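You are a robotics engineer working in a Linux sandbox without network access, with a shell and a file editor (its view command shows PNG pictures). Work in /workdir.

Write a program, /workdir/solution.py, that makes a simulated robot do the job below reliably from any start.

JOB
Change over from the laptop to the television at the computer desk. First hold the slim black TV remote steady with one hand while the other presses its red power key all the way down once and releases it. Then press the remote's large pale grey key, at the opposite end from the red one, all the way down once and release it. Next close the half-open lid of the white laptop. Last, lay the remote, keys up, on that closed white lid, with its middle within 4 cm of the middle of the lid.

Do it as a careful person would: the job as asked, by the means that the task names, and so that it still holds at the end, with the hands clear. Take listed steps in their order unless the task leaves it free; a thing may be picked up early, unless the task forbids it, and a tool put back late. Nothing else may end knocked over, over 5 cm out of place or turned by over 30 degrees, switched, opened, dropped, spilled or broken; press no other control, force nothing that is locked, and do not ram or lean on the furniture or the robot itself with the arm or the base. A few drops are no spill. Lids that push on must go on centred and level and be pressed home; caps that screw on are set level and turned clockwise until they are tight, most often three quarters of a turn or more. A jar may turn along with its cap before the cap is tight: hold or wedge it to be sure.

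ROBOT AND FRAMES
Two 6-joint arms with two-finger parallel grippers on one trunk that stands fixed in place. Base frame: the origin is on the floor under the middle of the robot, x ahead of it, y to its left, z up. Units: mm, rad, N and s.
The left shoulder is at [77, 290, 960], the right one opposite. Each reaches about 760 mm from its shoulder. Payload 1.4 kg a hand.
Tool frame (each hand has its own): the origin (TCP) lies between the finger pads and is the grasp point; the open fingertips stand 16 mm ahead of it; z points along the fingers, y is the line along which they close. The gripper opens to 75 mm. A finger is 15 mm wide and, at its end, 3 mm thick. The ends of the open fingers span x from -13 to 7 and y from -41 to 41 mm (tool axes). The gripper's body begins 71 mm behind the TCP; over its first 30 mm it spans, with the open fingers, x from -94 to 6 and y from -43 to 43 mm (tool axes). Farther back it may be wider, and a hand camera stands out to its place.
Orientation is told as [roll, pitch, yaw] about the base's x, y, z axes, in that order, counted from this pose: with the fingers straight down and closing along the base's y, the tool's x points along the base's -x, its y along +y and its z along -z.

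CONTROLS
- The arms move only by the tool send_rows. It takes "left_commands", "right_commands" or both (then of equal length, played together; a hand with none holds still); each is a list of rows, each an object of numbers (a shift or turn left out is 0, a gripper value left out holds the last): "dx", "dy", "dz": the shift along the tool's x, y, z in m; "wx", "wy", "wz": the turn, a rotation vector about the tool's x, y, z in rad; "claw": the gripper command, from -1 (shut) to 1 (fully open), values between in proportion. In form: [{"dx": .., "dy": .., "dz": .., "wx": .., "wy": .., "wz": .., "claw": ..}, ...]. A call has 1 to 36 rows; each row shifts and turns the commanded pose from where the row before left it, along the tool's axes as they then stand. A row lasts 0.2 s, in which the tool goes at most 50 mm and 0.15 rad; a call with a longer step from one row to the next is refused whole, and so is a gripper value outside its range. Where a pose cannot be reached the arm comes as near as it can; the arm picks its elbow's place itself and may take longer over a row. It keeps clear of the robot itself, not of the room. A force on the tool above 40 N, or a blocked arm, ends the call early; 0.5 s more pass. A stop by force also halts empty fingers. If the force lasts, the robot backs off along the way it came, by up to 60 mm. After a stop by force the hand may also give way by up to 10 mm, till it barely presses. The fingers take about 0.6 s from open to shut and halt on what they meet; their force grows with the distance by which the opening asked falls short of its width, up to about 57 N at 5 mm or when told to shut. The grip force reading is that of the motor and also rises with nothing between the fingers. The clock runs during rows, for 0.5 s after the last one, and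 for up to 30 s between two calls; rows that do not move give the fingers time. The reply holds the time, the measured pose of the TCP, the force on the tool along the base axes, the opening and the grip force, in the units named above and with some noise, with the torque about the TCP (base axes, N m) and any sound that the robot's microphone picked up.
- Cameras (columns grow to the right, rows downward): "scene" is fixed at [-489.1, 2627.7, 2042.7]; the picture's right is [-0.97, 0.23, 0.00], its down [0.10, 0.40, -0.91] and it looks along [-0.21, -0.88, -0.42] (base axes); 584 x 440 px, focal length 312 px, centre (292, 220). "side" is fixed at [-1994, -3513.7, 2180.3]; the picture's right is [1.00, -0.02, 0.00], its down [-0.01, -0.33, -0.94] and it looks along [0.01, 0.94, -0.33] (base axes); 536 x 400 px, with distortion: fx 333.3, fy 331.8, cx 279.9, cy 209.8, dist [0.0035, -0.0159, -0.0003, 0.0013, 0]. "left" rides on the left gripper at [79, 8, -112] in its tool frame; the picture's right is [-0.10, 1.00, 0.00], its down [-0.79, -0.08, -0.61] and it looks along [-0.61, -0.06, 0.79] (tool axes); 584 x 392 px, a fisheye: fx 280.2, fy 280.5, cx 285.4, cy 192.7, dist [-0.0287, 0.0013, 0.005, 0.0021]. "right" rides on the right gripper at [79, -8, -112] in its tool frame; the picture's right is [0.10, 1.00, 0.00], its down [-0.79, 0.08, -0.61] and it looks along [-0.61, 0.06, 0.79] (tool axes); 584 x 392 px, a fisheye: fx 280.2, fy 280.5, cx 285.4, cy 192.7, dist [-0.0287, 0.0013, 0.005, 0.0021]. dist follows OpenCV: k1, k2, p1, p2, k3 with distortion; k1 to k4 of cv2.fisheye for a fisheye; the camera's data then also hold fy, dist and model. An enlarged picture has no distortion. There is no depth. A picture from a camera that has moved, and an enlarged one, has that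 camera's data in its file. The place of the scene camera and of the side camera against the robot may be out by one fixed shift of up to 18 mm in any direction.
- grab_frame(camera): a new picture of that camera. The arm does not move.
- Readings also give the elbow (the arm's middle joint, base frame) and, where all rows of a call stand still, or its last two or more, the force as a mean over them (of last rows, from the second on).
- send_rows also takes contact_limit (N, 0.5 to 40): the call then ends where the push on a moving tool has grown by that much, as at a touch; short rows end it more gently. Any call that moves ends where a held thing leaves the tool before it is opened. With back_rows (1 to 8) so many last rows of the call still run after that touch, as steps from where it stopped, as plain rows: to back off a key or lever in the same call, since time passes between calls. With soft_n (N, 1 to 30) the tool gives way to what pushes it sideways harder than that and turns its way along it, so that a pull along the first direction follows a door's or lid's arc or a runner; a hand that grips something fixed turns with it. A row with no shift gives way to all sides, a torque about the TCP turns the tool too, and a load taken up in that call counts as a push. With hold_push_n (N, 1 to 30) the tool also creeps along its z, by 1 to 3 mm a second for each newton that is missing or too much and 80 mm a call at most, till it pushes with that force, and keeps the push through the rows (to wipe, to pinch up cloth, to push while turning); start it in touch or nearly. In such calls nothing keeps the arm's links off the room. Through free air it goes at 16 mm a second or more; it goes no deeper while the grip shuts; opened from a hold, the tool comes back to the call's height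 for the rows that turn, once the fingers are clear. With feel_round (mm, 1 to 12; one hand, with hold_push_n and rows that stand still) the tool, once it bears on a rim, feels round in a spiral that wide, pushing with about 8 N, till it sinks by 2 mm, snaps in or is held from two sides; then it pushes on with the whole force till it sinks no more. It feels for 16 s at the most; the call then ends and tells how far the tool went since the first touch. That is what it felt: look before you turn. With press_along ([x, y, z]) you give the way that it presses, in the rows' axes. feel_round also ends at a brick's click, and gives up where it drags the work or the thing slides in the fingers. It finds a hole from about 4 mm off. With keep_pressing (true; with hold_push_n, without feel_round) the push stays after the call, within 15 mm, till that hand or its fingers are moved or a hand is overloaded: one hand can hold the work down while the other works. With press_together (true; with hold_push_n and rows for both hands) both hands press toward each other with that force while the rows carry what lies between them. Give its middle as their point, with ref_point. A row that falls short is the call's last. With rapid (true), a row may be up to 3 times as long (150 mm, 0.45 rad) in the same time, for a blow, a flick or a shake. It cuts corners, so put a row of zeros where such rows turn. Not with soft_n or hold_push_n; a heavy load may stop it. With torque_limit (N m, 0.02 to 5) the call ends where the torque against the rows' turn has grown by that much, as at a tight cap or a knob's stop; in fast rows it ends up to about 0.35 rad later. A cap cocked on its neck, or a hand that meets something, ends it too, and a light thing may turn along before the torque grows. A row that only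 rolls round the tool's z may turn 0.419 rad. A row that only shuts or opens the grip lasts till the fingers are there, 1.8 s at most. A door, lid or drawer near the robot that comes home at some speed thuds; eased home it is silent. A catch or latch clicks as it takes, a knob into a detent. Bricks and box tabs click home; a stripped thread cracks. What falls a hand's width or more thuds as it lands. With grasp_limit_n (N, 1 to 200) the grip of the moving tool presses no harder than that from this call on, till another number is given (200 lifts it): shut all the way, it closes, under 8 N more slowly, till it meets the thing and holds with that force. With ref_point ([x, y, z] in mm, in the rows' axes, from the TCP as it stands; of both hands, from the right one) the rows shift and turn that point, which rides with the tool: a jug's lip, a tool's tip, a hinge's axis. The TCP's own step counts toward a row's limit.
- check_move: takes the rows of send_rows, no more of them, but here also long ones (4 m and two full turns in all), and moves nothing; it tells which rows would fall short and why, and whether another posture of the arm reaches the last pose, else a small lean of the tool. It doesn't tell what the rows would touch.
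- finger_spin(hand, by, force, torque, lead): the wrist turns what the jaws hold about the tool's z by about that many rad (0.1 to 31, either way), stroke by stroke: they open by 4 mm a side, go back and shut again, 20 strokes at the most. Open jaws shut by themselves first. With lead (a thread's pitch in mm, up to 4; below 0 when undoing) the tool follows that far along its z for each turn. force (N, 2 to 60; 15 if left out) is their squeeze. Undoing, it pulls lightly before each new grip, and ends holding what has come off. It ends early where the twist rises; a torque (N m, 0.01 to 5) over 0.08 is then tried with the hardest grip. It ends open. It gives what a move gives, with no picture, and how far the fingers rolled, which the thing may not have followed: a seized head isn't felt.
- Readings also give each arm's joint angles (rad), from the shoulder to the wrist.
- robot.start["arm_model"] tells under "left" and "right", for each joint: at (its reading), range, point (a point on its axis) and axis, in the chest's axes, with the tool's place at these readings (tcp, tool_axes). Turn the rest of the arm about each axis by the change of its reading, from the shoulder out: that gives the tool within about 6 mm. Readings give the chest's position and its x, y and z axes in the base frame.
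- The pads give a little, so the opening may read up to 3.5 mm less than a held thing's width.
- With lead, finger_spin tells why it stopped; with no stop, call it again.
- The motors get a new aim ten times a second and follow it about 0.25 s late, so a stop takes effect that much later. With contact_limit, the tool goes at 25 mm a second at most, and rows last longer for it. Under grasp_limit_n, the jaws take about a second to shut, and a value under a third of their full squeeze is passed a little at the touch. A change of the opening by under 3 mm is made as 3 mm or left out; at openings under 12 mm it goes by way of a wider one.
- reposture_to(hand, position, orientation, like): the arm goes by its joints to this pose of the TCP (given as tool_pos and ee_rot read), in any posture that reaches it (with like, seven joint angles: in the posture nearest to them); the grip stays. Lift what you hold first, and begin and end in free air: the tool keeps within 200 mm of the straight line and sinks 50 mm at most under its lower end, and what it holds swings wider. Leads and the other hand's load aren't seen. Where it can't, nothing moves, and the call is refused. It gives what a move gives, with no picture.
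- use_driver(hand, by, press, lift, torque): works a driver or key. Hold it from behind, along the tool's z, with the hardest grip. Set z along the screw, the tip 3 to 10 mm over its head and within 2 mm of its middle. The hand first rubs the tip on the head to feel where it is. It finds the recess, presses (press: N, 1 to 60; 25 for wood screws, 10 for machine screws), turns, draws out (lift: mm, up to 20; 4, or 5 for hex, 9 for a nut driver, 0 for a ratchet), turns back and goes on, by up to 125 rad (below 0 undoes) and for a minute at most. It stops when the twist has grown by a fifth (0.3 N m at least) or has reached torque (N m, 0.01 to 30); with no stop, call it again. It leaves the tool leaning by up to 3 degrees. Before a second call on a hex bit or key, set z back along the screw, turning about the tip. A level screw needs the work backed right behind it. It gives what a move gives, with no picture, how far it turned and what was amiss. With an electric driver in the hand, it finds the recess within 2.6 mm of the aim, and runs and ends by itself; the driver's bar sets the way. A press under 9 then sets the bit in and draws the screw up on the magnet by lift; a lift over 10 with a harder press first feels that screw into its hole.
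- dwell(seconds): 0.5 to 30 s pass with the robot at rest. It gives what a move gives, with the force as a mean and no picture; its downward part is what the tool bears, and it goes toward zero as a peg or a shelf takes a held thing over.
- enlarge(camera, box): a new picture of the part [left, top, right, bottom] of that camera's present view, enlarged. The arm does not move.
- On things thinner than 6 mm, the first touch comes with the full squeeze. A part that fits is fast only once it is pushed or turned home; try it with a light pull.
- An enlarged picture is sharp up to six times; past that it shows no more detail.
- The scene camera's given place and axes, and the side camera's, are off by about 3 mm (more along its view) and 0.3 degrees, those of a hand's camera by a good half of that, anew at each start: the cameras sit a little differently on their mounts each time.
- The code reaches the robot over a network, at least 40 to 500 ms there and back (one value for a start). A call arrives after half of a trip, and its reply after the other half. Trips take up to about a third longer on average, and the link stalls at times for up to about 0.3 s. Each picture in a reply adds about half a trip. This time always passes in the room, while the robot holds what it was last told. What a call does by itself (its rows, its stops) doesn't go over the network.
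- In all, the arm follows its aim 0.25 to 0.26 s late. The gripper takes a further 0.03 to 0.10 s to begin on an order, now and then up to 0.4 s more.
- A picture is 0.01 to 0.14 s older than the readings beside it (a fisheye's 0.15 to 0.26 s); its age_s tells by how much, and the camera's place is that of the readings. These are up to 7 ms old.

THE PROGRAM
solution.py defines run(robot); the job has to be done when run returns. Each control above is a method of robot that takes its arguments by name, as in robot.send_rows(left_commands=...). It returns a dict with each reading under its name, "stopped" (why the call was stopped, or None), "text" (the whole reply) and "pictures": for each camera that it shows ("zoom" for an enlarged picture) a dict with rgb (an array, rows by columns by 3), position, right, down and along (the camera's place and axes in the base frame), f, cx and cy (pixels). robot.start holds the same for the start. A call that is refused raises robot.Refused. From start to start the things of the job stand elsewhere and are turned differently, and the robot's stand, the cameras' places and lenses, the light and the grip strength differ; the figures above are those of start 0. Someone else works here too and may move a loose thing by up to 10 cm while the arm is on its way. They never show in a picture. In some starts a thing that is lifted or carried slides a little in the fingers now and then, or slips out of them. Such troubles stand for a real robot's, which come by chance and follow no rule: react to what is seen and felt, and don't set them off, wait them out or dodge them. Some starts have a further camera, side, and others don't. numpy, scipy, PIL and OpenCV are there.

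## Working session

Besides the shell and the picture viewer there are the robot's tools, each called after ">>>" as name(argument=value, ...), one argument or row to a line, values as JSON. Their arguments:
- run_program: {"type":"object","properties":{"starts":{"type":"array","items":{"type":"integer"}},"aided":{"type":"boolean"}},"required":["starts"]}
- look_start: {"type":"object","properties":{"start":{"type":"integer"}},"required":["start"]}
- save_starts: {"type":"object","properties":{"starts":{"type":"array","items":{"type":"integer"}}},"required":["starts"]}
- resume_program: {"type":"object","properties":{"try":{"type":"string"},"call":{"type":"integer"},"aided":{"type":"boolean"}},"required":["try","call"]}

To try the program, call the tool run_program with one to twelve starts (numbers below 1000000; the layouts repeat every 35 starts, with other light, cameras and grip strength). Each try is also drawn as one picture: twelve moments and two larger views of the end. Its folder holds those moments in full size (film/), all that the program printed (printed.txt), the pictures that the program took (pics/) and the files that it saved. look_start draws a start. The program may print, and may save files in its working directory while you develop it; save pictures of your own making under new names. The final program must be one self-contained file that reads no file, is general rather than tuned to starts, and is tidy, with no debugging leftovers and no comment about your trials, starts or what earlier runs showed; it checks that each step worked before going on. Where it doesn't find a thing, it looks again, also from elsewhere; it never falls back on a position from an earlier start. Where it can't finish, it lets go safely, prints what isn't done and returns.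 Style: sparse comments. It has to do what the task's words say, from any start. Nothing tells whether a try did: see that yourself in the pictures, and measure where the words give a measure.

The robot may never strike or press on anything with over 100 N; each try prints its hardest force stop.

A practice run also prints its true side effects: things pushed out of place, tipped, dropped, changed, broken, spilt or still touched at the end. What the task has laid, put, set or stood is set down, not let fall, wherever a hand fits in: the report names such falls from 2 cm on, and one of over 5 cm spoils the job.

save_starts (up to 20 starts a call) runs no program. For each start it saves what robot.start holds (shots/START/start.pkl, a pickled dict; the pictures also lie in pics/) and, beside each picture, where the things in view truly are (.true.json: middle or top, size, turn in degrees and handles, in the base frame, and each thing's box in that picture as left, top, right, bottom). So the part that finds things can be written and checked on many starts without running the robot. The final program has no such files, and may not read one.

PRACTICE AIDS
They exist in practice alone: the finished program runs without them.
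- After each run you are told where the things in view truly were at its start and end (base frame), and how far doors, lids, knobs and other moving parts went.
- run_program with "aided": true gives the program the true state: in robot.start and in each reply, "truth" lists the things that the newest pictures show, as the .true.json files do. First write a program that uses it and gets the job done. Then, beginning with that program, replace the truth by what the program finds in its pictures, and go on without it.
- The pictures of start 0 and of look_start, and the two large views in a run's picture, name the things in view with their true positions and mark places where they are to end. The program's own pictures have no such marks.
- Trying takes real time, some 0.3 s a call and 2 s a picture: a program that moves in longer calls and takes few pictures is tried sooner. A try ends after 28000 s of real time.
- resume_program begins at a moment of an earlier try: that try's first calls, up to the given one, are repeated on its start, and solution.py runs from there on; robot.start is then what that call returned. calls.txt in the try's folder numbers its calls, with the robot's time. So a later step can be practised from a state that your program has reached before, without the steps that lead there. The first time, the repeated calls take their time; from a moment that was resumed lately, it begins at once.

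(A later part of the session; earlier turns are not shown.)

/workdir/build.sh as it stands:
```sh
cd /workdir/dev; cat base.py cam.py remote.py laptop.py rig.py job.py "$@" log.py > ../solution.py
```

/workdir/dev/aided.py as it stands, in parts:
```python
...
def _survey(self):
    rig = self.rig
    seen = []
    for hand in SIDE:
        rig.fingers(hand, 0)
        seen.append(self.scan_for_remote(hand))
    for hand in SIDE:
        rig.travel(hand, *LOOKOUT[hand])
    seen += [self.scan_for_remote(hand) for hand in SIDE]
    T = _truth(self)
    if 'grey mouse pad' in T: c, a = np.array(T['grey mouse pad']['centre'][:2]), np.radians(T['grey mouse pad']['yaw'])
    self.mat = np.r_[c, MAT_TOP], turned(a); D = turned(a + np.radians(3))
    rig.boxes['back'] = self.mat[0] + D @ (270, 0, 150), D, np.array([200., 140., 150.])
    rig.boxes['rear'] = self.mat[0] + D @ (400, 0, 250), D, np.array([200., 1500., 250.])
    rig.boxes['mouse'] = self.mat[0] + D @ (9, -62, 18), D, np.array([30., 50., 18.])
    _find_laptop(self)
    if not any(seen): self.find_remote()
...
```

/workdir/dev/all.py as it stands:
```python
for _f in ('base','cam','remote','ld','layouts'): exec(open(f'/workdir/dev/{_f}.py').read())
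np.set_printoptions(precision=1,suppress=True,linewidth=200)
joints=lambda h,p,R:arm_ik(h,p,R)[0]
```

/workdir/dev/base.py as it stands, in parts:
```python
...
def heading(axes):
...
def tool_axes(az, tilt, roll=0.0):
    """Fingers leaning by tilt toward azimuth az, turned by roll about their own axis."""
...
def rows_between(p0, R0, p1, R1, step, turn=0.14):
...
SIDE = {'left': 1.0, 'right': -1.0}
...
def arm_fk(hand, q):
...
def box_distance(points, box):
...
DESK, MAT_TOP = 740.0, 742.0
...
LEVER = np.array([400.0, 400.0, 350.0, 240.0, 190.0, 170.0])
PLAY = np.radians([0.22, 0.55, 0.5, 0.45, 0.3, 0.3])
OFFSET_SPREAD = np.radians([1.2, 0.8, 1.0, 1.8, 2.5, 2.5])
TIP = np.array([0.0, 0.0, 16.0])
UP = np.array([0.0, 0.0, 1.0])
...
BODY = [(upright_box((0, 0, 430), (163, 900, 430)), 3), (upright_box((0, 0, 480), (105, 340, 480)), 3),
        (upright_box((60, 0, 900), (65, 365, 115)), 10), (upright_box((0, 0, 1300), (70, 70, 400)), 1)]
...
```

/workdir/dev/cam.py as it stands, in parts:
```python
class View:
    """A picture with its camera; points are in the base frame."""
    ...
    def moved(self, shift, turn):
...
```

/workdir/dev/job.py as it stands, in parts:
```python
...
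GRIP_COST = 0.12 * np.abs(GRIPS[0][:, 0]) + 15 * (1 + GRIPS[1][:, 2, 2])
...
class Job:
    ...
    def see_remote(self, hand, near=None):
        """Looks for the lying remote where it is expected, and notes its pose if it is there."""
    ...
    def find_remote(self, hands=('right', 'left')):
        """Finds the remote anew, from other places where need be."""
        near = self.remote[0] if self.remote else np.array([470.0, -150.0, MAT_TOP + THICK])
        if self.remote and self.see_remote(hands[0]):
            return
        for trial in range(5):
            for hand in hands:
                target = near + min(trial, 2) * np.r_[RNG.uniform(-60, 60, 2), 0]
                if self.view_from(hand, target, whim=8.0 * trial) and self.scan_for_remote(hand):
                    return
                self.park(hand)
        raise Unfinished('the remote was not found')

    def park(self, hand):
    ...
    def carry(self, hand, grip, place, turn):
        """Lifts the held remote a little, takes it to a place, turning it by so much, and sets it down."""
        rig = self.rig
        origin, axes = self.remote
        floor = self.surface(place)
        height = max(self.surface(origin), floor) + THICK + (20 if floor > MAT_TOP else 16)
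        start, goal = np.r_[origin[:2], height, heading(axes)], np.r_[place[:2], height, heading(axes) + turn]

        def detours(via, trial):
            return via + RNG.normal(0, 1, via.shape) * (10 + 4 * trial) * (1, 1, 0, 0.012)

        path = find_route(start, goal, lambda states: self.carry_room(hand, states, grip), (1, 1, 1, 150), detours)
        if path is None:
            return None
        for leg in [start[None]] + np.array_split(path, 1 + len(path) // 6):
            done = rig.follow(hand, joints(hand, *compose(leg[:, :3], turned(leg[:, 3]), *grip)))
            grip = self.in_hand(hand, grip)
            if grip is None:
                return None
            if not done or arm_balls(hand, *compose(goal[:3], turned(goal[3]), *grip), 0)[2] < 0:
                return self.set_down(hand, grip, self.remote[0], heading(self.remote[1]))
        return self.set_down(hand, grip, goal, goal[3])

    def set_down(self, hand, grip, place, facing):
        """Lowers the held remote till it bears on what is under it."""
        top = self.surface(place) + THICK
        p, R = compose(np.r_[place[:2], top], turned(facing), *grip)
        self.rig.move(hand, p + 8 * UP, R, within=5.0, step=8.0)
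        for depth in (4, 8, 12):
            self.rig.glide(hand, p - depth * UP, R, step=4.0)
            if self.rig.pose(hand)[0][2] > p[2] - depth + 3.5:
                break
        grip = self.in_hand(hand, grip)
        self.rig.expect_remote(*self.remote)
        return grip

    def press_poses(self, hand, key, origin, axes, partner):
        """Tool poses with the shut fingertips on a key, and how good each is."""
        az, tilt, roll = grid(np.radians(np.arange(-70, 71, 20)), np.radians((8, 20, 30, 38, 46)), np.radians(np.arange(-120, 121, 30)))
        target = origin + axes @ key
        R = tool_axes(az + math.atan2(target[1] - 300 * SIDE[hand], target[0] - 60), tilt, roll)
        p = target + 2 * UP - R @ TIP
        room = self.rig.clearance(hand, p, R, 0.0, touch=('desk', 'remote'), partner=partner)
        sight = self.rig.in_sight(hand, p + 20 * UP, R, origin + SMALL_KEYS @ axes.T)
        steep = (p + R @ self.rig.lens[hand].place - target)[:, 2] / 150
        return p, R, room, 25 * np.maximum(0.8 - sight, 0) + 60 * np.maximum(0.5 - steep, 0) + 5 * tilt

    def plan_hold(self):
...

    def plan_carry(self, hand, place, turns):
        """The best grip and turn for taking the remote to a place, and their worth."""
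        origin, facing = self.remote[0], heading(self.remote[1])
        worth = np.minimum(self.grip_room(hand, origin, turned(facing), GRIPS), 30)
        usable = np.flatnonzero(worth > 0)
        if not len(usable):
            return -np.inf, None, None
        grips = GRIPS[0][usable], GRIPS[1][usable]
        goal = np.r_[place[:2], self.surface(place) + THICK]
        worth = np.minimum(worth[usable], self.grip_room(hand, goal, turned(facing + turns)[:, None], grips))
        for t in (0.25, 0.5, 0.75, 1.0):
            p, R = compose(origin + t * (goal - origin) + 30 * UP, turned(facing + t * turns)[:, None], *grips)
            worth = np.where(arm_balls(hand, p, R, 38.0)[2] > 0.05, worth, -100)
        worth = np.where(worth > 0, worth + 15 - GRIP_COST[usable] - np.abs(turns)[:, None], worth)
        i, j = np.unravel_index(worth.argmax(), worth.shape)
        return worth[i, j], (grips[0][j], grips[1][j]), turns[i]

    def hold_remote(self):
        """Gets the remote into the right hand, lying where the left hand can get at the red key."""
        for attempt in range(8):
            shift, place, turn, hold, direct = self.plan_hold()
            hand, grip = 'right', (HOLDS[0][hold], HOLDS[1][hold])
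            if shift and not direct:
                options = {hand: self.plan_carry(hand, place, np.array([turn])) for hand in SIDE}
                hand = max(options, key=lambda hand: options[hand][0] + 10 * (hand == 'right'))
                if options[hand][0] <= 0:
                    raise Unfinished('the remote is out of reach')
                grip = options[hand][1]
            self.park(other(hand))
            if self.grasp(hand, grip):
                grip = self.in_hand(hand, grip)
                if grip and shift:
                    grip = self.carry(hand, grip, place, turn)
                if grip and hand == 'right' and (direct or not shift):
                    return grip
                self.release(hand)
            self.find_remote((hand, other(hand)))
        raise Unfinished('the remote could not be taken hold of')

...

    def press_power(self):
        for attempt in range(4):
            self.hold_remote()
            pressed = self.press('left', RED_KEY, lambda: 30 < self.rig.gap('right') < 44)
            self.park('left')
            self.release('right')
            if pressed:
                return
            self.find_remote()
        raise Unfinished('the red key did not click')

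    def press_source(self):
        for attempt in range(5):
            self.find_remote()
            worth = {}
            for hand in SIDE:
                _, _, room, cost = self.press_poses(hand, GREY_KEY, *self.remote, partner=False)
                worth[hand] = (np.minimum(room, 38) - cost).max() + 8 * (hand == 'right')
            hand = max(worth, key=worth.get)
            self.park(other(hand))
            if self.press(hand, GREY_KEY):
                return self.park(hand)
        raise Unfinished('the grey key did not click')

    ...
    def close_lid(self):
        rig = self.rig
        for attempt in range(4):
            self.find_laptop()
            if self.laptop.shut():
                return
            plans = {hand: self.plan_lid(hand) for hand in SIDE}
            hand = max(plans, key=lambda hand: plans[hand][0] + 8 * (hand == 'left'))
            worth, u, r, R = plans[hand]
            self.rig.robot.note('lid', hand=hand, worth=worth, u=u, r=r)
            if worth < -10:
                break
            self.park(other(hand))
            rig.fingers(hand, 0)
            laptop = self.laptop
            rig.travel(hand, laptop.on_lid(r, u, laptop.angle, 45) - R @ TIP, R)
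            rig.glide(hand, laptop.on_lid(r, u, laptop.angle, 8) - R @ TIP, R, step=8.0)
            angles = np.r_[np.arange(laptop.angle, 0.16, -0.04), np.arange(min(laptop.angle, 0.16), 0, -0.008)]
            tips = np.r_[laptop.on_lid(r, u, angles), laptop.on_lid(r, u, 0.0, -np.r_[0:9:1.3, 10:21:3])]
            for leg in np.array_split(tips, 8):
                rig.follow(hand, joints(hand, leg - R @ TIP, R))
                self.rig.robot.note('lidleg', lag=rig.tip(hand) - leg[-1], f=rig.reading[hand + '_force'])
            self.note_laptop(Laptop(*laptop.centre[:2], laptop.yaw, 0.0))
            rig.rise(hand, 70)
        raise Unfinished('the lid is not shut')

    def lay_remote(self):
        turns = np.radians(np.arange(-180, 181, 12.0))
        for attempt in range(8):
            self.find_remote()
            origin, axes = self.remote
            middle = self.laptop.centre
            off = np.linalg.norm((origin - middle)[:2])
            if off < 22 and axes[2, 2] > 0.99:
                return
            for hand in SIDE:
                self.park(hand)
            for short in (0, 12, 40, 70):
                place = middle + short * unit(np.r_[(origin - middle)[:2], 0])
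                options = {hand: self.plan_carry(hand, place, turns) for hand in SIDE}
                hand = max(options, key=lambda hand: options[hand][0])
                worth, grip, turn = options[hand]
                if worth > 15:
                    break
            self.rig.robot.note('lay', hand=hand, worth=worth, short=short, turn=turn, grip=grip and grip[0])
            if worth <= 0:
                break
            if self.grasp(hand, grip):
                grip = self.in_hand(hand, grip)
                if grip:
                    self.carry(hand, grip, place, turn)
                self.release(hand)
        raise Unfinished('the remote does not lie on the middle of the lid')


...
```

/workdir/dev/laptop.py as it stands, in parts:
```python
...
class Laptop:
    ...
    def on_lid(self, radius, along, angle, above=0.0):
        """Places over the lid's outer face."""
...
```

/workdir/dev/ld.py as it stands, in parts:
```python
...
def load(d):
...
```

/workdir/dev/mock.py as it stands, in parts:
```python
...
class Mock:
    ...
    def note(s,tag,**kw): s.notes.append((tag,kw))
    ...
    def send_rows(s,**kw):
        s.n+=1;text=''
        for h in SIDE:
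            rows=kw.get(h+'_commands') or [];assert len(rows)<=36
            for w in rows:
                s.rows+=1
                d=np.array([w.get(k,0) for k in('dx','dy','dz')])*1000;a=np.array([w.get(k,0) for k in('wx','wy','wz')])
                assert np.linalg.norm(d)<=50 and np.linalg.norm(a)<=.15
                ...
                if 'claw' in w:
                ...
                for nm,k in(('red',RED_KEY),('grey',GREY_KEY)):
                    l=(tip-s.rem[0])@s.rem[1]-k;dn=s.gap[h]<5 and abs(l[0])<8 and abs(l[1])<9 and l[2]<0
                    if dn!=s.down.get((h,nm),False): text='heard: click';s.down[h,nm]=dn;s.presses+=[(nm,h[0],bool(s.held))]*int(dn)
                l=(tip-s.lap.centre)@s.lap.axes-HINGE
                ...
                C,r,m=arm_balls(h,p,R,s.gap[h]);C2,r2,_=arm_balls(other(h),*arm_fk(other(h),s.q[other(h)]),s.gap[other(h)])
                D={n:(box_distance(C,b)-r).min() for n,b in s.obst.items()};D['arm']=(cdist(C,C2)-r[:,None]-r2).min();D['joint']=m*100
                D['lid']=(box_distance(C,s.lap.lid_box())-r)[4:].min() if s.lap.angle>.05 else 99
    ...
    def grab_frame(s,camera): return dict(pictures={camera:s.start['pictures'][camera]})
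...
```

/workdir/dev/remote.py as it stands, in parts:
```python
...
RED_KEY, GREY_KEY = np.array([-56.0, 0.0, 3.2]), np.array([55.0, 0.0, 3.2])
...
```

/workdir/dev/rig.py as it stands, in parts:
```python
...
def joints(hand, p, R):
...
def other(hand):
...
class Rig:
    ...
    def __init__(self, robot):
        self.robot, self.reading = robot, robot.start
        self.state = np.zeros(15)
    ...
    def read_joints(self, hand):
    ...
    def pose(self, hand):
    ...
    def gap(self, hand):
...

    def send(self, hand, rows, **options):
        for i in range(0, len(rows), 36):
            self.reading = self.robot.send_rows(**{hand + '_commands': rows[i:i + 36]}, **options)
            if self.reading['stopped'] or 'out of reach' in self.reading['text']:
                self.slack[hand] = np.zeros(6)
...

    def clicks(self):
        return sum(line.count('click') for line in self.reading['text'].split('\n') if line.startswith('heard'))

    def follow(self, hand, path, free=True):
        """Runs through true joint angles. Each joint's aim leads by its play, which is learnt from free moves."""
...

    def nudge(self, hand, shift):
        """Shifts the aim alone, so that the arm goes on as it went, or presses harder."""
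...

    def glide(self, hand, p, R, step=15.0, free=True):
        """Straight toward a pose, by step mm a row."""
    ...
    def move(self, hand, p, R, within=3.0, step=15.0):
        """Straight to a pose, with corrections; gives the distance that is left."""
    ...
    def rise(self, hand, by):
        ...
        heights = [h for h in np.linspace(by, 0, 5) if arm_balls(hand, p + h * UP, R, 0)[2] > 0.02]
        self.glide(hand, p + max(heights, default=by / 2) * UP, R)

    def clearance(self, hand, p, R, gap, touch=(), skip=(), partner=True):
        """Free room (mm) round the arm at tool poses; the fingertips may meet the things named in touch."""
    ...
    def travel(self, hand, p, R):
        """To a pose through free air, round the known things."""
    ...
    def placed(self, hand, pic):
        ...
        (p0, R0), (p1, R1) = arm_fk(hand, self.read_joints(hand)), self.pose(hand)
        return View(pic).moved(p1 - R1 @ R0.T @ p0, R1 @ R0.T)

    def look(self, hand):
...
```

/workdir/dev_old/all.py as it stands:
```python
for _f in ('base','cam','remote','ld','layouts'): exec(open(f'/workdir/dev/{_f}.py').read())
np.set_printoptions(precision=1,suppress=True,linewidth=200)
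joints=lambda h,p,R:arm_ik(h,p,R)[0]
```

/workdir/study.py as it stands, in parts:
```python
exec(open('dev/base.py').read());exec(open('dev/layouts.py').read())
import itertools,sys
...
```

View /workdir/tmp/m.png

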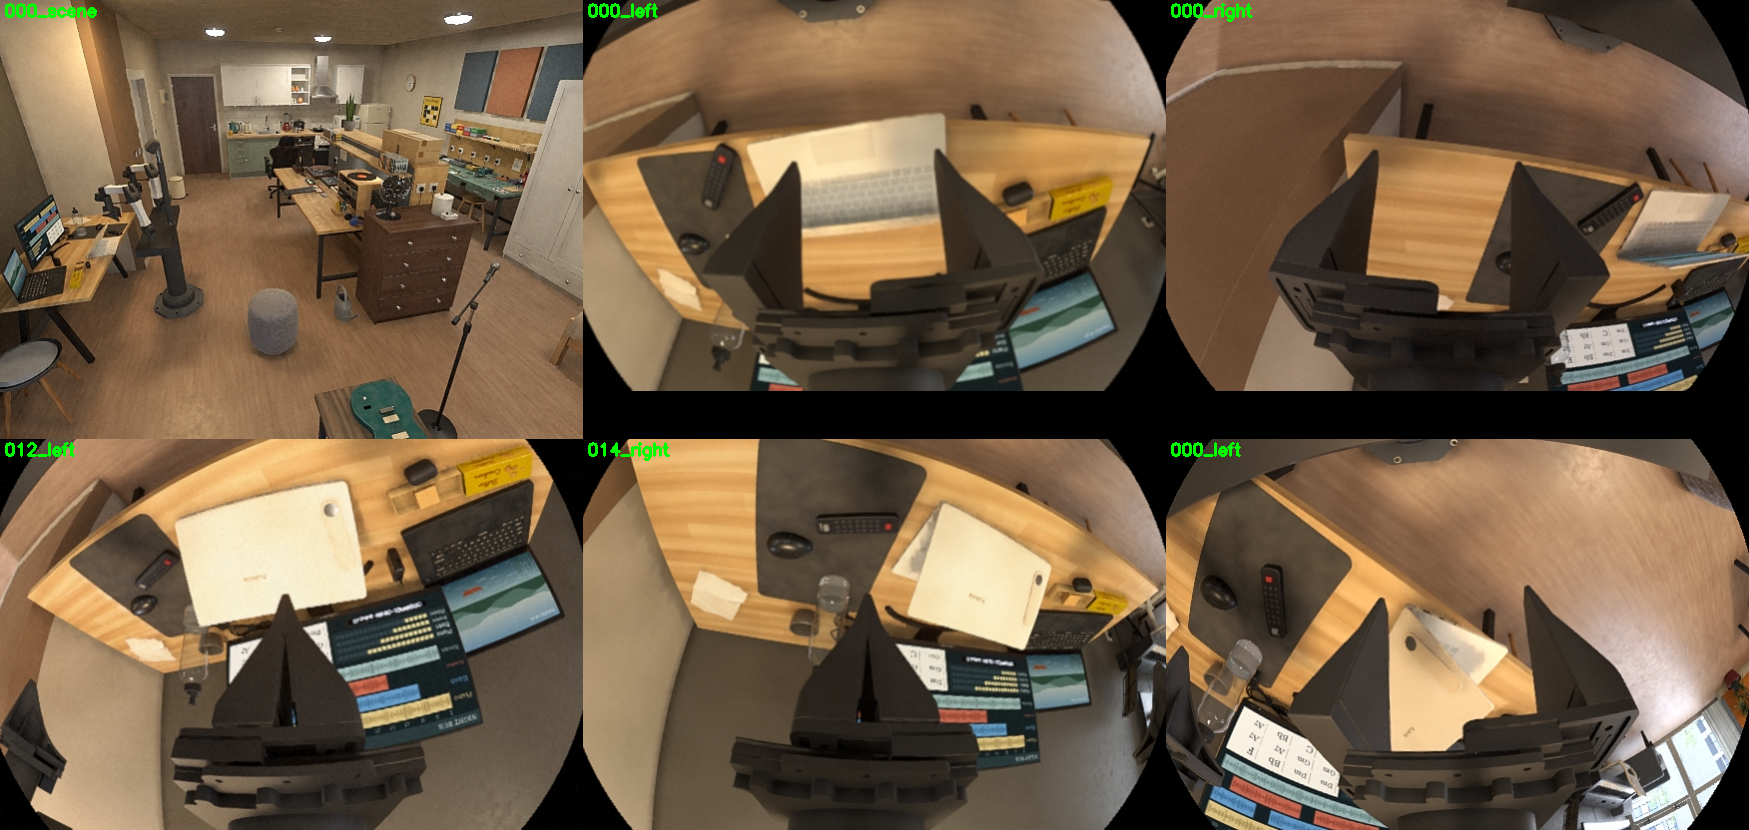

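```bash
cd /workdir && cat > tmp/a.py <<'E'
exec(open('/workdir/dev/all.py').read())
np.set_printoptions(precision=2)
for d in ['016_start5','016_start12']:
    L=pickle.load(open(f'/workdir/runs/{d}/log.pkl','rb'))
    F=[r for n,kk,r in L if n=='note' and kk=='follow']
    for h in SIDE:
        G=[r for r in F if r['hand']==h]
        aim=np.array([r['aim'] for r in G]);q1=np.array([r['q1'] for r in G]);q0=np.array([r['q0'] for r in G])
        mv=np.degrees(q1-q0);sl=np.degrees(aim-q1)
        print(d,h)
        for nm,lo,hi in (('--',-999,-1.5),('-',-1.5,-.03),('0',-.03,.03),('+',.03,1.5),('++',1.5,999)):
            print('  %-3s'%nm,' '.join('%5.2f±%.2f(%2d)'%(v.mean(),v.std(),len(v)) for j in range(6) for v in [sl[(mv[:,j]>lo)&(mv[:,j]<=hi),j]]))
E
python3 tmp/a.py 2>/dev/null
```

```text
016_start5 left
  --  -0.21±0.07( 5) -0.60±0.34( 5) -0.27±0.20( 5) -0.35±0.24(13) -0.17±0.11( 3) -0.24±0.17( 7)
  -   -0.12±0.09(22) -0.63±0.20(19) -0.21±0.38(23)  0.04±0.33(14) -0.12±0.14(19) -0.26±0.15(17)
  0   -0.04±0.15( 6) -0.29±0.50( 5)  0.21±0.48( 3)  0.13±0.17( 5) -0.03±0.13(10) -0.24±0.26( 6)
  +   -0.01±0.13(21)  0.06±0.48(24)  0.20±0.43(15)  0.11±0.28(21)  0.12±0.16(21)  0.06±0.24(24)
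  ++   0.50±0.19( 4)  0.34±0.18( 5)  0.44±0.31(12)  0.42±0.37( 5)  0.06±0.12( 5)  0.32±0.12( 4)
016_start5 right
  --   0.12±0.04( 3) -0.64±0.17( 5) -1.02±0.67( 5) -0.20±0.19(11) -0.53±0.23( 3) -0.04±0.00( 4)
  -    0.22±0.14(19) -0.61±0.28(23) -0.80±0.34(21)  0.15±0.24(20) -0.28±0.25(20)  0.06±0.20(22)
  0    0.35±0.17( 3) -0.30±0.49( 5) -0.51±0.24( 5)  0.33±0.16( 4) -0.28±0.41( 5)  0.24±0.26( 6)
  +    0.47±0.15(27)  0.50±0.22(20) -0.41±0.37(15)  0.23±0.14(18)  0.12±0.20(23)  0.31±0.24(20)
  ++   0.39±0.23( 6)  0.61±0.36( 5) -0.04±0.26(12)  0.44±0.39( 5)  0.34±0.12( 7)  0.37±0.21( 6)
016_start12 left
  --   0.04±0.14( 5) -0.25±0.31( 5) -0.89±0.39( 6) -0.16±0.29(12) -0.40±0.08( 3) -0.11±0.09( 6)
  -   -0.09±0.13(21) -0.43±0.26(23) -0.49±0.18(14)  0.07±0.23(19) -0.18±0.24(23) -0.09±0.14(22)
  0   -0.03±0.18(10) -0.16±0.50( 7) -0.29±0.55( 7)  0.01±0.17( 5)  0.11±0.41( 6)  0.15±0.25( 7)
  +    0.06±0.14(18)  0.27±0.41(18)  0.16±0.21(19)  0.23±0.29(17)  0.18±0.17(21)  0.27±0.14(19)
  ++   0.31±0.14( 4)  0.50±0.13( 5)  0.13±0.30(12)  0.63±0.45( 5)  0.23±0.05( 5)  0.45±0.21( 4)
016_start12 right
  --  -0.46±0.12( 4) -0.95±0.53( 6)  0.33±1.12( 5) -0.63±0.34(11) -0.50±0.06( 3) -0.48±0.16( 5)
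  -   -0.38±0.19(22) -0.98±0.32(22)  0.24±0.45(17) -0.45±0.30(17) -0.20±0.11(23) -0.25±0.17(21)
  0   -0.35±0.29( 2) -0.33±0.65( 6) -0.24±0.07( 2) -0.31±0.23( 5) -0.10±0.19( 3)  0.19±0.36( 4)
  +   -0.11±0.10(25)  0.10±0.26(18)  0.81±0.45(21) -0.31±0.30(19) -0.00±0.16(23)  0.15±0.20(23)
  ++  -0.08±0.12( 5)  0.14±0.46( 6)  0.87±0.47(13) -0.07±0.64( 6)  0.19±0.09( 6)  0.28±0.10( 5)
```

```bash
cd /workdir && python3 - <<'E'
s=open('dev/rig.py').read()
a=s.index("    def nudge(");b=s.index("    def glide(")
s=s[:a]+'''    def nudge(self, hand, shift=(0, 0, 0), force=(0, 0, 0)):
        """Moves the aim alone: by a shift, and by what the soft joints give under a force from the fingertips."""
        q = self.read_joints(hand)
        (p, R), (P, A) = arm_fk(hand, q), arm_fk(hand, q + 1e-5 * np.eye(6))
        give = (P + A @ TIP - p - R @ TIP) / 1e-2 @ force / STIFFNESS
        p, R = arm_fk(hand, q + self.slack[hand])
        aim = joints(hand, p + shift, R) + give
        if self.send(hand, rows_between(p, R, *arm_fk(hand, aim), 3.0, 0.012) + [{}]):
            self.slack[hand] = aim - self.read_joints(hand)

'''+s[b:]
open('dev/rig.py','w').write(s)
s=open('dev/base.py').read()
s=s.replace("PLAY = np.radians([0.22, 0.55, 0.5, 0.45, 0.3, 0.3])","PLAY = np.radians([0.2, 0.5, 0.4, 0.3, 0.25, 0.25])\nSTIFFNESS = np.array([80.0, 80.0, 80.0, 8.0, 8.0, 8.0])")
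open('dev/base.py','w').write(s)
E
python3 - <<'E'
s=open('/workdir/dev/aided.py').read()
s=s.replace("    self.mat = np.r_","    else: b = T['badge press']['centre']; c, a = np.array([621 + b[0] + 4030., -238 + b[1] + 210.]), np.radians(-3)\n    self.mat = np.r_")
open('/workdir/dev/aided.py','w').write(s)
E
cat > dev/e8.py <<'E'

def run(robot):
    job=Job(robot);rig=job.rig;job.survey();job.park('left');hand='right'
    def depth(nm):
        robot.grab_frame(camera=hand);return round(robot.T['tv remote %s key'%nm]['now'],2)
    for key,nm,tilt,roll in((RED_KEY,'power',10,0),(GREY_KEY,'source',30,0),(RED_KEY,'power',38,0),(GREY_KEY,'source',20,60),(RED_KEY,'power',30,-60)):
        t=job.remote[0]+job.remote[1]@key
        R=tool_axes(math.atan2(t[1]+300,t[0]-60),np.radians(tilt),np.radians(roll))
        edge=R@(TIP+np.clip(-30*R[2],-1,1)*(4,2,0))
        if rig.clearance(hand,t-edge,R,0,touch=('desk','remote'))<8: print('skip');continue
        rig.travel(hand,t-edge+45*UP,R)
        for i in range(2):
            job.see_remote(hand);target=job.remote[0]+job.remote[1]@key-edge
            rig.move(hand,target+(20,10)[i]*UP,R,within=2,step=8.)
        out=[];o=lambda:((rig.pose(hand)[0]-target)@job.remote[1]).round(1).tolist()
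        for i in range(25):
            off=rig.pose(hand)[0]-target
            rig.nudge(hand,np.r_[-0.5*off[:2]*(off[2]>2),-1.5]);c=rig.clicks()
            if off[2]<3.5: out.append((o(),c,depth(nm)))
            if c or off[2]<-8: break
        out.append('push')
        for i in range(4):
            rig.nudge(hand,force=-1.5*UP);out.append((o(),rig.clicks(),depth(nm)))
        rig.nudge(hand,force=6*UP);out.append(('off',o(),rig.clicks(),depth(nm)))
        rig.glide(hand,rig.pose(hand)[0]+40*UP,R,8.);out.append(('up',rig.clicks()))
        print(nm,tilt,roll,str(out).replace(', ',' '))
    job.park(hand)
E
bash build.sh aided.py e8.py
```

```text
(no output)
```

>>> run_program(
  starts=[19,29],
  aided=true,
)

```text
start 19: the program ran to its end; ended at 221 s after 155 calls; force stops 0; side effects: none; picture: runs/017_start19/film.png
truly, at the start (base frame, mm): tv remote middle [399.0, -95.0, 751.0], turned 88.0 degrees; badge press middle [-4130.0, -160.0, 895.0], turned 90.0 degrees; tv remote power key middle [343.0, -93.0, 760.0], slid to -0.0 (shut 0.0, open 2.0); tv remote source key middle [454.0, -97.0, 760.0], slid to -0.0 (shut 0.0, open 2.0); white laptop lid middle [538.0, 179.0, 823.0], turned to 44.7 degrees (shut 0.0, open 110.0); white laptop middle [508.0, 183.0, 745.0], turned -88.0 degrees; computer mouse middle [530.0, -250.0, 760.0], turned 0.0 degrees; earbud case middle [410.0, 440.0, 760.0], turned -70.0 degrees; cracker middle [464.0, 450.0, 765.0], turned -74.0 degrees; cracker middle [464.0, 450.0, 757.0], turned -76.0 degrees; grey mouse pad middle [521.0, -188.0, 741.0], turned -3.0 degrees; cracker middle [464.0, 450.0, 748.0], turned -78.0 degrees; cracker tray middle [463.0, 455.0, 752.0], turned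 -78.0 degrees
truly, at the end (base frame, mm): tv remote middle [403.0, -93.0, 751.0], turned 89.0 degrees; badge press middle [-4130.0, -160.0, 895.0], turned 90.0 degrees; tv remote power key middle [347.0, -92.0, 760.0], slid to -0.0 (shut 0.0, open 2.0); tv remote source key middle [458.0, -94.0, 760.0], slid to -0.0 (shut 0.0, open 2.0); white laptop lid middle [538.0, 179.0, 823.0], turned to 44.7 degrees (shut 0.0, open 110.0); white laptop middle [508.0, 183.0, 745.0], turned -88.0 degrees; earbud case middle [410.0, 440.0, 760.0], turned -70.0 degrees; cracker middle [464.0, 450.0, 765.0], turned -74.0 degrees; cracker middle [464.0, 450.0, 757.0], turned -76.0 degrees; cracker middle [464.0, 450.0, 748.0], turned -78.0 degrees; cracker tray middle [463.0, 455.0, 752.0], turned -78.0 degrees; black bottle cap middle [639.0, -142.0, 981.0], turned 0.0 degrees; computer mouse middle [531.0, -250.0, 760.0], turned 0.0 degrees; grey mouse pad middle [522.0, -188.0, 741.0], turned -3.0 degrees
truly, parts that move: tv remote power key slides from 0 (shut) to 2 (open) mm: -0 at the start, -0 to 2 on the way, -0 at the end; tv remote source key slides from 0 (shut) to 2 (open) mm: -0 at the start, -0 to 2 on the way, -0 at the end; white laptop lid turns from 0 (shut) to 110 (open) degrees: 44.7 at the start, 44.7 to 44.7 on the way, 44.7 at the end; monitor power key slides from 0 (shut) to 2 (open) mm: -0 at the start, -0 to -0 on the way, -0 at the end
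power 10 0 [([0.4 0.1 1.6] 0 -0.0) ([0.1 -0.1 0.1] 0 -0.0) ([0.1 -0.2 -0.7] 0 0.1) ([0.2 -0.3 -1.5] 0 0.8) ([0.3 -0.6 -2.2] 1 1.5) 'push' ([0.1 -0.7 -3.0] 0 2.0) ([-0.2 -0.4 -3.3] 0 2.0) ([-0.4 0.0 -3.2] 0 2.0) ([-0.6 -0.0 -3.4] 0 2.0) ('off' [-0.0 0.1 -2.8] 0 2.0) ('up' 0)]
source 30 0 [([-1.0 -0.9 1.7] 0 0.9) ([-0.8 -1.1 1.1] 1 1.6) 'push' ([-0.9 -1.3 0.3] 0 2.0) ([-1.2 -0.5 -0.2] 0 2.0) ([-1.6 -0.1 -0.3] 0 2.0) ([-1.3 -0.8 -0.5] 0 2.0) ('off' [-0.5 -0.2 0.5] 0 2.0) ('up' 0)]
power 38 0 ['push' ([-1.8 -1.0 2.2] 0 1.6) ([-2.1 -1.1 1.7] 0 2.0) ([-2.0 -1.5 1.5] 0 2.0) ([-2.4 -1.5 1.2] 0 2.0) ('off' [-1.4 -0.6 1.8] 0 2.0) ('up' 0)]
source 20 60 [([-1.0 -0.1 0.6] 0 -0.0) ([-0.9 -0.4 -1.1] 0 0.0) ([-0.7 -0.8 -1.5] 0 0.3) ([-1.0 -0.2 -1.7] 0 0.6) ([-0.9 0.0 -2.3] 0 1.1) ([-0.7 -0.3 -3.4] 1 2.0) 'push' ([-0.9 0.2 -3.8] 0 2.0) ([-0.7 0.0 -3.9] 0 2.0) ([-0.5 0.2 -4.2] 0 2.0) ([-0.8 0.4 -4.6] 0 2.0) ('off' [0.4 0.5 -3.7] 0 2.0) ('up' 0)]
power 30 -60 [([-0.4 -0.5 1.7] 0 -0.0) ([-0.4 -0.3 0.0] 0 -0.0) ([-0.2 -0.7 -1.1] 0 0.7) ([-0.3 -0.5 -1.5] 1 1.4) 'push' ([-0.7 -0.1 -2.5] 0 2.0) ([-0.8 -0.5 -2.9] 0 2.0) ([-1.5 0.0 -3.2] 0 2.0) ([-2.0 0.8 -3.2] 0 2.0) ('off' [0.2 -0.0 -2.6] 0 2.0) ('up' 0)]

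start 29: the program ran to its end; ended at 204 s after 160 calls; force stops 0; side effects: none; picture: runs/017_start29/film.png
truly, at the start (base frame, mm): tv remote middle [418.0, -117.0, 751.0], turned 85.0 degrees; badge press middle [-4080.0, -210.0, 895.0], turned 90.0 degrees; tv remote power key middle [362.0, -112.0, 760.0], slid to -0.0 (shut 0.0, open 2.0); tv remote source key middle [473.0, -122.0, 760.0], slid to -0.0 (shut 0.0, open 2.0); white laptop lid middle [512.0, 134.0, 823.0], turned to 44.7 degrees (shut 0.0, open 110.0); white laptop middle [481.0, 134.0, 745.0], turned -81.0 degrees; earbud case middle [460.0, 390.0, 760.0], turned -70.0 degrees; cracker middle [514.0, 400.0, 765.0], turned -74.0 degrees; cracker middle [514.0, 400.0, 757.0], turned -76.0 degrees; cracker middle [514.0, 400.0, 748.0], turned -78.0 degrees; cracker tray middle [513.0, 405.0, 752.0], turned -78.0 degrees; computer mouse middle [580.0, -300.0, 760.0], turned 0.0 degrees
truly, at the end (base frame, mm): tv remote middle [421.0, -115.0, 751.0], turned 84.0 degrees; badge press middle [-4080.0, -210.0, 895.0], turned 90.0 degrees; tv remote power key middle [366.0, -110.0, 760.0], slid to -0.0 (shut 0.0, open 2.0); tv remote source key middle [476.0, -120.0, 760.0], slid to -0.0 (shut 0.0, open 2.0); white laptop lid middle [512.0, 134.0, 823.0], turned to 44.7 degrees (shut 0.0, open 110.0); white laptop middle [481.0, 134.0, 745.0], turned -81.0 degrees; earbud case middle [460.0, 390.0, 760.0], turned -70.0 degrees; cracker middle [514.0, 400.0, 765.0], turned -74.0 degrees; cracker middle [514.0, 400.0, 757.0], turned -76.0 degrees; cracker middle [514.0, 400.0, 748.0], turned -78.0 degrees; cracker tray middle [513.0, 405.0, 752.0], turned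 -78.0 degrees; cracker middle [489.0, 517.0, 754.0], turned -78.0 degrees; black bottle cap middle [689.0, -192.0, 981.0], turned 0.0 degrees
truly, parts that move: tv remote power key slides from 0 (shut) to 2 (open) mm: -0 at the start, -0 to 2 on the way, -0 at the end; tv remote source key slides from 0 (shut) to 2 (open) mm: -0 at the start, -0 to 2 on the way, -0 at the end; white laptop lid turns from 0 (shut) to 110 (open) degrees: 44.7 at the start, 44.7 to 44.7 on the way, 44.7 at the end; monitor power key slides from 0 (shut) to 2 (open) mm: -0 at the start, -0 to -0 on the way, -0 at the end
power 10 0 [([-0.3 0.2 0.7] 0 -0.0) ([-0.1 1.0 0.1] 0 -0.0) ([0.1 1.0 -0.4] 0 0.1) ([-0.1 0.7 -0.8] 0 0.5) ([0.2 1.0 -1.7] 0 1.1) ([0.1 0.7 -2.5] 1 2.0) 'push' ([0.2 0.4 -2.9] 0 2.0) ([-0.3 1.1 -2.9] 0 2.0) ([-0.1 0.9 -2.9] 0 2.0) ([0.0 0.7 -3.0] 0 2.0) ('off' [0.1 1.3 -2.7] 0 2.0) ('up' 0)]
source 30 0 [([-0.9 -0.2 1.2] 0 0.2) ([-0.2 0.6 1.5] 0 0.0) ([0.3 0.9 0.8] 0 0.5) ([0.9 1.4 -0.2] 1 1.5) 'push' ([0.9 1.5 -0.8] 0 2.0) ([0.7 1.4 -1.1] 0 2.0) ([0.5 1.4 -1.3] 0 2.0) ([0.6 1.1 -1.4] 0 2.0) ('off' [2.0 1.9 -0.5] 0 2.0) ('up' 0)]
power 38 0 [([0.1 0.5 2.8] 0 -0.0) ([0.3 0.6 1.5] 0 0.5) ([0.5 0.8 0.1] 1 1.7) 'push' ([0.5 0.2 -0.6] 0 2.0) ([0.6 -0.1 -0.7] 0 2.0) ([0.4 0.0 -0.9] 0 2.0) ([0.1 0.0 -1.1] 0 2.0) ('off' [1.1 1.3 -0.3] 0 2.0) ('up' 0)]
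source 20 60 [([0.4 -0.2 1.0] 0 -0.0) ([0.3 0.5 -0.3] 0 0.1) ([0.7 1.1 -0.4] 0 0.4) ([1.0 1.5 -0.6] 0 0.5) ([1.2 2.5 -1.4] 1 1.2) 'push' ([1.5 1.6 -2.6] 0 2.0) ([0.9 1.6 -3.0] 0 2.0) ([0.8 1.1 -3.2] 0 2.0) ([0.8 0.3 -3.3] 0 2.0) ('off' [1.4 2.1 -2.0] 0 1.9) ('up' 0)]
power 30 -60 [([-0.5 -0.4 2.2] 0 -0.0) ([-0.4 -0.2 0.2] 0 0.5) ([-0.3 -0.2 -0.3] 1 1.3) 'push' ([-0.6 0.0 -1.3] 0 2.0) ([-1.0 0.1 -1.5] 0 2.0) ([-0.9 -0.1 -1.9] 0 2.0) ([-0.8 -0.4 -2.0] 0 2.0) ('off' [0.2 0.1 -1.5] 0 2.0) ('up' 0)]
```

```bash
cd /workdir
python3 - <<'E'
s=open('dev/rig.py').read()
a=s.index("    def clicks(");b=s.index("    def follow(")
s=s[:a]+s[b:]
s=s.replace("""**options)
            if self.reading['stopped'] or""","""**options)
            self.clicks += sum(line.count('click') for line in self.reading['text'].split('\\n') if line.startswith('heard'))
            if self.reading['stopped'] or""")
s=s.replace("self.robot, self.reading = robot, robot.start","self.robot, self.reading, self.clicks = robot, robot.start, 0")
s=s.replace("""        return View(pic).moved(p1 - R1 @ R0.T @ p0, R1 @ R0.T)
""","""        view = View(pic).moved(p1 - R1 @ R0.T @ p0, R1 @ R0.T)
        self.robot.note('view', hand=hand, place=view.place, axes=view.axes, state=self.state.copy(), gap=self.gap(hand))
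        return view
""")
s=s.replace("self.glide(hand, p + max(heights, default=by / 2) * UP, R)","self.glide(hand, p + max(heights, default=by / 2) * UP, R, free=False)")
open('dev/rig.py','w').write(s)
s=open('dev/job.py').read()
a=s.index("        for trial in range(5):\n            seen = self.see_remote(hand)");b=s.index("    def press_power(")
s=s[:a]+'''        for height in (22, 11):
            seen = self.see_remote(hand)
            target = self.remote[0] + self.remote[1] @ key - edge
            if not seen or np.linalg.norm(target + edge - planned) > 25 or not held() \\
                    or rig.move(hand, target + height * UP, R, step=8.0) > 7:
                rig.rise(hand, 40)
                return False
        before = rig.clicks
        for _ in range(19):
            off = rig.pose(hand)[0] - target
            self.rig.robot.note('down', at=off @ self.remote[1], clicks=rig.clicks)
            if rig.clicks > before or off[2] < -9:
                break
            rig.nudge(hand, np.r_[-0.5 * off[:2] * (off[2] > 5), -1.5])
        if rig.clicks > before:
            rig.nudge(hand, force=-4 * UP)
            self.rig.robot.note('down+', at=(rig.pose(hand)[0] - target) @ self.remote[1], clicks=rig.clicks)
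            rig.nudge(hand, force=4 * UP)
        rig.glide(hand, rig.pose(hand)[0] + 45 * UP, R, step=8.0, free=False)
        self.rig.robot.note('up', clicks=rig.clicks)
        return rig.clicks > before

'''+s[b:]
s=s.replace("self.rig.glide(hand, p - depth * UP, R, step=4.0)","self.rig.glide(hand, p - depth * UP, R, step=4.0, free=False)")
s=s.replace("rig.follow(hand, joints(hand, leg - R @ TIP, R))","rig.follow(hand, joints(hand, leg - R @ TIP, R), free=False)")
s=s.replace("+ 5 * tilt\n","+ 5 * tilt + 30 * np.maximum(tilt - 0.55, 0)\n")
open('dev/job.py','w').write(s)
s=open('dev/mock.py').read()
s=s.replace("D['joint']=m*100","D['joint']=m*100;D['wall']=min((box_distance(C[:-k],b)-r[:-k]).min() for b,k in BODY)")
open('dev/mock.py','w').write(s)
E
(timeout 550 python3 dev/mock.py 0 $(seq 0 2 34) > tmp/m0.txt 2>&1 &) ; timeout 550 python3 dev/mock.py 0 $(seq 1 2 34) > tmp/m1.txt 2>&1; sleep 15; cat tmp/m0.txt tmp/m1.txt | cut -c1-200
```

```text
0 off 0 r/l1 g/r0  plan [(31, 0, 1)] pr [39, 47] lid [('l', 33)] lay [('r', 42, 0)] m26 b38 a37 j4 w82 l18 r99 78 22 4s
2 off 0 r/l1 g/r0  plan [(25, 1, 0), (35, 0, 1)] pr [37, 47] lid [('l', 30)] lay [('l', 40, 0)] m32 b55 a34 j6 w85 l18 r21 94 31 4s
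4 off 0 r/l1 r/l1 g/r0  plan [(28, 1, 0), (36, 0, 1)] pr [43, 47] lid [('l', 33)] lay [('l', 40, 0)] m34 b95 a37 j9 w113 l19 r48 94 31 4s
6 off 0 r/l1 g/r0  plan [(20, 1, 0), (32, 0, 1)] pr [35, 47] lid [('l', 31)] lay [('r', 42, 0)] m55 b45 a34 j4 w75 l23 r36 95 32 6s
8 off 0 r/l1 r/l1 g/r0  plan [(20, 1, 1)] pr [20, 47] lid [('l', 33)] lay [('l', 45, 0)] m6 b29 a16 j8 w6 l23 r49 85 26 4s
Not done: press the red key, press the grey key, close the lid, lay the remote on the lid (the remote is out of reach).
10 off 291  plan [(26, 1, 0)] pr [] lid [] lay [] m403 b389 a251 j11 w117 l156 6 4 2s
12 off 0 r/l1 g/r0  plan [(24, 1, 0), (35, 0, 1)] pr [35, 39] lid [('l', 29)] lay [('r', 34, 0)] m70 b103 a34 j0 w133 l26 r49 96 32 4s
14 off 0 r/l1 g/r0  plan [(19, 1, 0), (30, 0, 1)] pr [45, 43] lid [('l', 30)] lay [('l', 41, 0)] m19 b62 a41 j4 w25 l19 r42 96 33 5s
16 off 0 r/l1 r/l1 g/r0  plan [(22, 1, 0), (31, 0, 1)] pr [40, 47] lid [('l', 31)] lay [('l', 41, 0)] m27 b40 a32 j9 w22 l16 r56 94 31 5s
18 off 0 r/l1 g/r0  plan [(26, 1, 0), (35, 0, 1)] pr [42, 47] lid [('l', 31)] lay [('r', 41, 0)] m28 b82 a43 j5 w98 l15 r39 95 32 4s
20 off 0 r/l1 g/r0  plan [(28, 0, 1)] pr [46, 47] lid [('l', 30)] lay [('l', 43, 0)] m75 b52 a47 j4 w15 l27 r108 79 23 3s
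22 off 0 r/l1 r/l1 g/r0  plan [(21, 1, 0), (29, 0, 1)] pr [31, 47] lid [('l', 34)] lay [('l', 45, 0)] m39 b48 a27 j9 w7 l28 r40 94 31 6s
24 off 0 r/l1 g/r0  plan [(27, 1, 0), (37, 0, 1)] pr [43, 47] lid [('l', 33)] lay [('l', 43, 0)] m37 b49 a42 j3 w120 l16 r54 91 31 3s
26 off 0 r/l1 g/r0  plan [(21, 1, 0), (29, 0, 1)] pr [31, 47] lid [('l', 32)] lay [('l', 44, 0)] m39 b49 a27 j9 w8 l24 r65 91 30 4s
28 off 0 r/l1 r/l1 g/r0  plan [(26, 1, 0), (37, 0, 1)] pr [38, 47] lid [('l', 33)] lay [('l', 41, 0)] m34 b49 a32 j9 w96 l17 r36 96 33 4s
30 off 0 r/l1 r/l1 g/r0  plan [(26, 1, 0), (36, 0, 1)] pr [40, 47] lid [('l', 31)] lay [('l', 40, 0)] m34 b61 a38 j10 w113 l18 r36 94 31 3s
32 off 0 r/l1 g/r0  plan [(27, 1, 0), (36, 0, 1)] pr [43, 47] lid [('l', 33)] lay [('l', 40, 0)] m34 b70 a37 j9 w113 l24 r52 93 31 3s
34 off 0 r/l1 r/l1 g/r0  plan [(27, 1, 0), (37, 0, 1)] pr [41, 47] lid [('l', 31)] lay [('l', 41, 0)] m47 b60 a40 j6 w94 l19 r56 94 31 3s
1 off 0 r/l1 g/r0  plan [(19, 1, 0), (29, 0, 1)] pr [31, 47] lid [('l', 33)] lay [('l', 45, 0)] m29 b37 a27 j3 w8 l16 r37 95 31 7s
3 off 0 r/l1 g/r0  plan [(25, 1, 0), (35, 0, 1)] pr [44, 47] lid [('l', 20)] lay [('r', 39, 0)] m26 b79 a41 j4 w93 l10 r63 94 31 4s
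5 off 0 r/l1 r/l1 g/r0  plan [(26, 1, 0), (36, 0, 1)] pr [43, 47] lid [('l', 31)] lay [('l', 37, 0)] m30 b70 a39 j10 w126 l29 r42 95 32 3s
7 off 0 r/l1 r/l1 g/r0  plan [(27, 1, 0), (36, 0, 1)] pr [42, 47] lid [('l', 30)] lay [('l', 40, 0)] m34 b99 a40 j11 w126 l17 r44 94 31 3s
Not done: press the red key, press the grey key, close the lid, lay the remote on the lid (the remote is out of reach).
9 off 313  plan [(28, 1, 0)] pr [] lid [] lay [] m449 b410 a251 j9 w131 l163 6 4 1s
11 off 0 r/l1 g/r0  plan [(25, 1, 0), (36, 0, 1)] pr [41, 47] lid [('l', 31)] lay [('l', 41, 0)] m51 b49 a33 j3 w117 l28 r62 92 31 4s
13 off 0 r/l1 g/r0  plan [(28, 1, 0), (36, 0, 1)] pr [42, 47] lid [('l', 31)] lay [('r', 40, 0)] m34 b42 a35 j3 w95 l19 r19 93 31 4s
15 off 0 r/l1 g/r0  plan [(25, 1, 0), (35, 0, 1)] pr [44, 47] lid [('l', 32)] lay [('r', 39, 0)] m26 b79 a41 j4 w106 l23 r68 95 32 4s
17 off 0 r/l1 r/l1 g/r0  plan [(26, 1, 0), (36, 0, 1)] pr [42, 47] lid [('l', 31)] lay [('l', 40, 0)] m34 b99 a40 j10 w122 l24 r38 95 32 3s
19 off 0 r/l1 g/r0  plan [(27, 1, 0), (37, 0, 1)] pr [42, 47] lid [('l', 33)] lay [('l', 44, 0)] m48 b44 a42 j10 w83 l19 r78 96 34 4s
21 off 0 r/l1 g/r0  plan [(25, 1, 0), (35, 0, 1)] pr [46, 47] lid [('l', 33)] lay [('r', 41, 0)] m28 b47 a39 j10 w85 l20 r37 93 30 4s
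23 off 0 r/l1 g/r0  plan [(27, 1, 0), (36, 0, 1)] pr [37, 47] lid [('l', 28)] lay [('l', 40, 0)] m32 b55 a34 j6 w85 l16 r41 94 31 4s
25 off 0 r/l1 r/l1 g/r0  plan [(26, 1, 0), (36, 0, 1)] pr [43, 47] lid [('l', 33)] lay [('l', 40, 0)] m34 b62 a38 j8 w113 l20 r40 97 33 3s
27 off 0 r/l1 r/l1 g/r0  plan [(22, 1, 0), (31, 0, 1)] pr [40, 47] lid [('l', 30)] lay [('l', 41, 0)] m84 b72 a37 j9 w22 l20 r117 94 31 5s
29 off 0 r/l1 g/r0  plan [(26, 1, 1)] pr [29, 47] lid [('l', 33)] lay [('l', 41, 0)] m31 b40 a28 j5 w34 l20 r78 87 27 5s
31 off 0 r/l1 r/l1 g/r0  plan [(25, 1, 0), (36, 0, 1)] pr [43, 47] lid [('l', 33)] lay [('r', 41, 0)] m55 b50 a41 j1 w88 l18 r66 94 32 4s
33 off 0 r/l1 g/r0  plan [(28, 1, 0), (36, 0, 1)] pr [40, 47] lid [('l', 33)] lay [('r', 40, 0)] m34 b90 a42 j7 w67 l18 r22 93 31 4s
```

```bash
cd /workdir && python3 - <<'E'
s=open('dev/job.py').read()
s=s.replace('''    def plan_carry(self, hand, place, turns):
        """The best grip and turn for taking the remote to a place, and their worth."""
        origin, facing = self.remote[0], heading(self.remote[1])
''','''    def plan_carry(self, hand, place, wanted=None):
        """The best grip and turn for taking the remote to a place, and their worth."""
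        origin, facing = self.remote[0], heading(self.remote[1])
        turns = (wanted or 0.0) + np.radians(np.arange(-180, 181, 12.0))
        effort = np.abs(turns) if wanted is None else 10 * np.sqrt(np.abs(turns - wanted))
''')
s=s.replace("worth + 15 - GRIP_COST[usable] - np.abs(turns)[:, None], worth)","worth + 30 - GRIP_COST[usable] - effort[:, None], worth)")
s=s.replace("self.plan_carry(hand, place, np.array([turn]))","self.plan_carry(hand, place, turn)")
s=s.replace("grip = options[hand][1]\n","_, grip, turn = options[hand]\n")
s=s.replace("self.plan_carry(hand, place, turns) for","self.plan_carry(hand, place) for")
s=s.replace("        turns = np.radians(np.arange(-180, 181, 12.0))\n        for attempt","        for attempt")
s=s.replace("if worth > 15:","if worth > 30:")
s=s.replace("""            rig.glide(hand, laptop.on_lid(r, u, laptop.angle, 8)""","""            rig.look(hand), rig.look(other(hand))
            rig.glide(hand, laptop.on_lid(r, u, laptop.angle, 8)""")
s=s.replace("""        return self.set_down(hand, grip, goal, goal[3])""","""        if floor > MAT_TOP: rig.look(hand), rig.look(other(hand))
        return self.set_down(hand, grip, goal, goal[3])""")
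s=s.replace("""    for hand in SIDE:
        job.park(hand)""","""    for hand in SIDE:
        job.park(hand)
    job.rig.look('left'), job.rig.look('right')""")
open('dev/job.py','w').write(s)
s=open('dev/mock.py').read()
s=s.replace("abs(l[0])<8 and abs(l[1])<9 and l[2]<0","abs(l[0])<8+20*s.down.get((h,nm),0) and abs(l[1])<9+20*s.down.get((h,nm),0) and l[2]<0")
s=s.replace("if dn!=s.down.get((h,nm),False): text='heard: click';","if dn!=s.down.get((h,nm),False): text='heard: click'*int(dn);")
open('dev/mock.py','w').write(s)
E
python3 dev/mock.py 0 9 10 4 | cut -c1-200; bash build.sh aided.py
```

```text
Not done: press the red key, press the grey key, close the lid, lay the remote on the lid (the remote could not be taken hold of).
9 off 299  plan [(28, 1, 0), (29, 1, 0), (29, 1, 0), (29, 1, 0), (29, 1, 0), (29, 1, 0), (29, 1, 0), (29, 1, 0)] pr [] lid [] lay [] m92 b159 a251 j2 w131 l25 r33 112 61 7s
10 off 0 r/l1 g/r0  plan [(26, 1, 0), (37, 0, 1)] pr [39, 45] lid [('l', 32)] lay [('l', 58, 0)] m69 b117 a38 j6 w117 l15 r74 92 32 4s
4 off 0 r/l1 g/r0  plan [(28, 1, 0), (36, 0, 1)] pr [43, 47] lid [('l', 33)] lay [('l', 55, 0)] m34 b95 a38 j9 w113 l19 r48 94 31 5s
```

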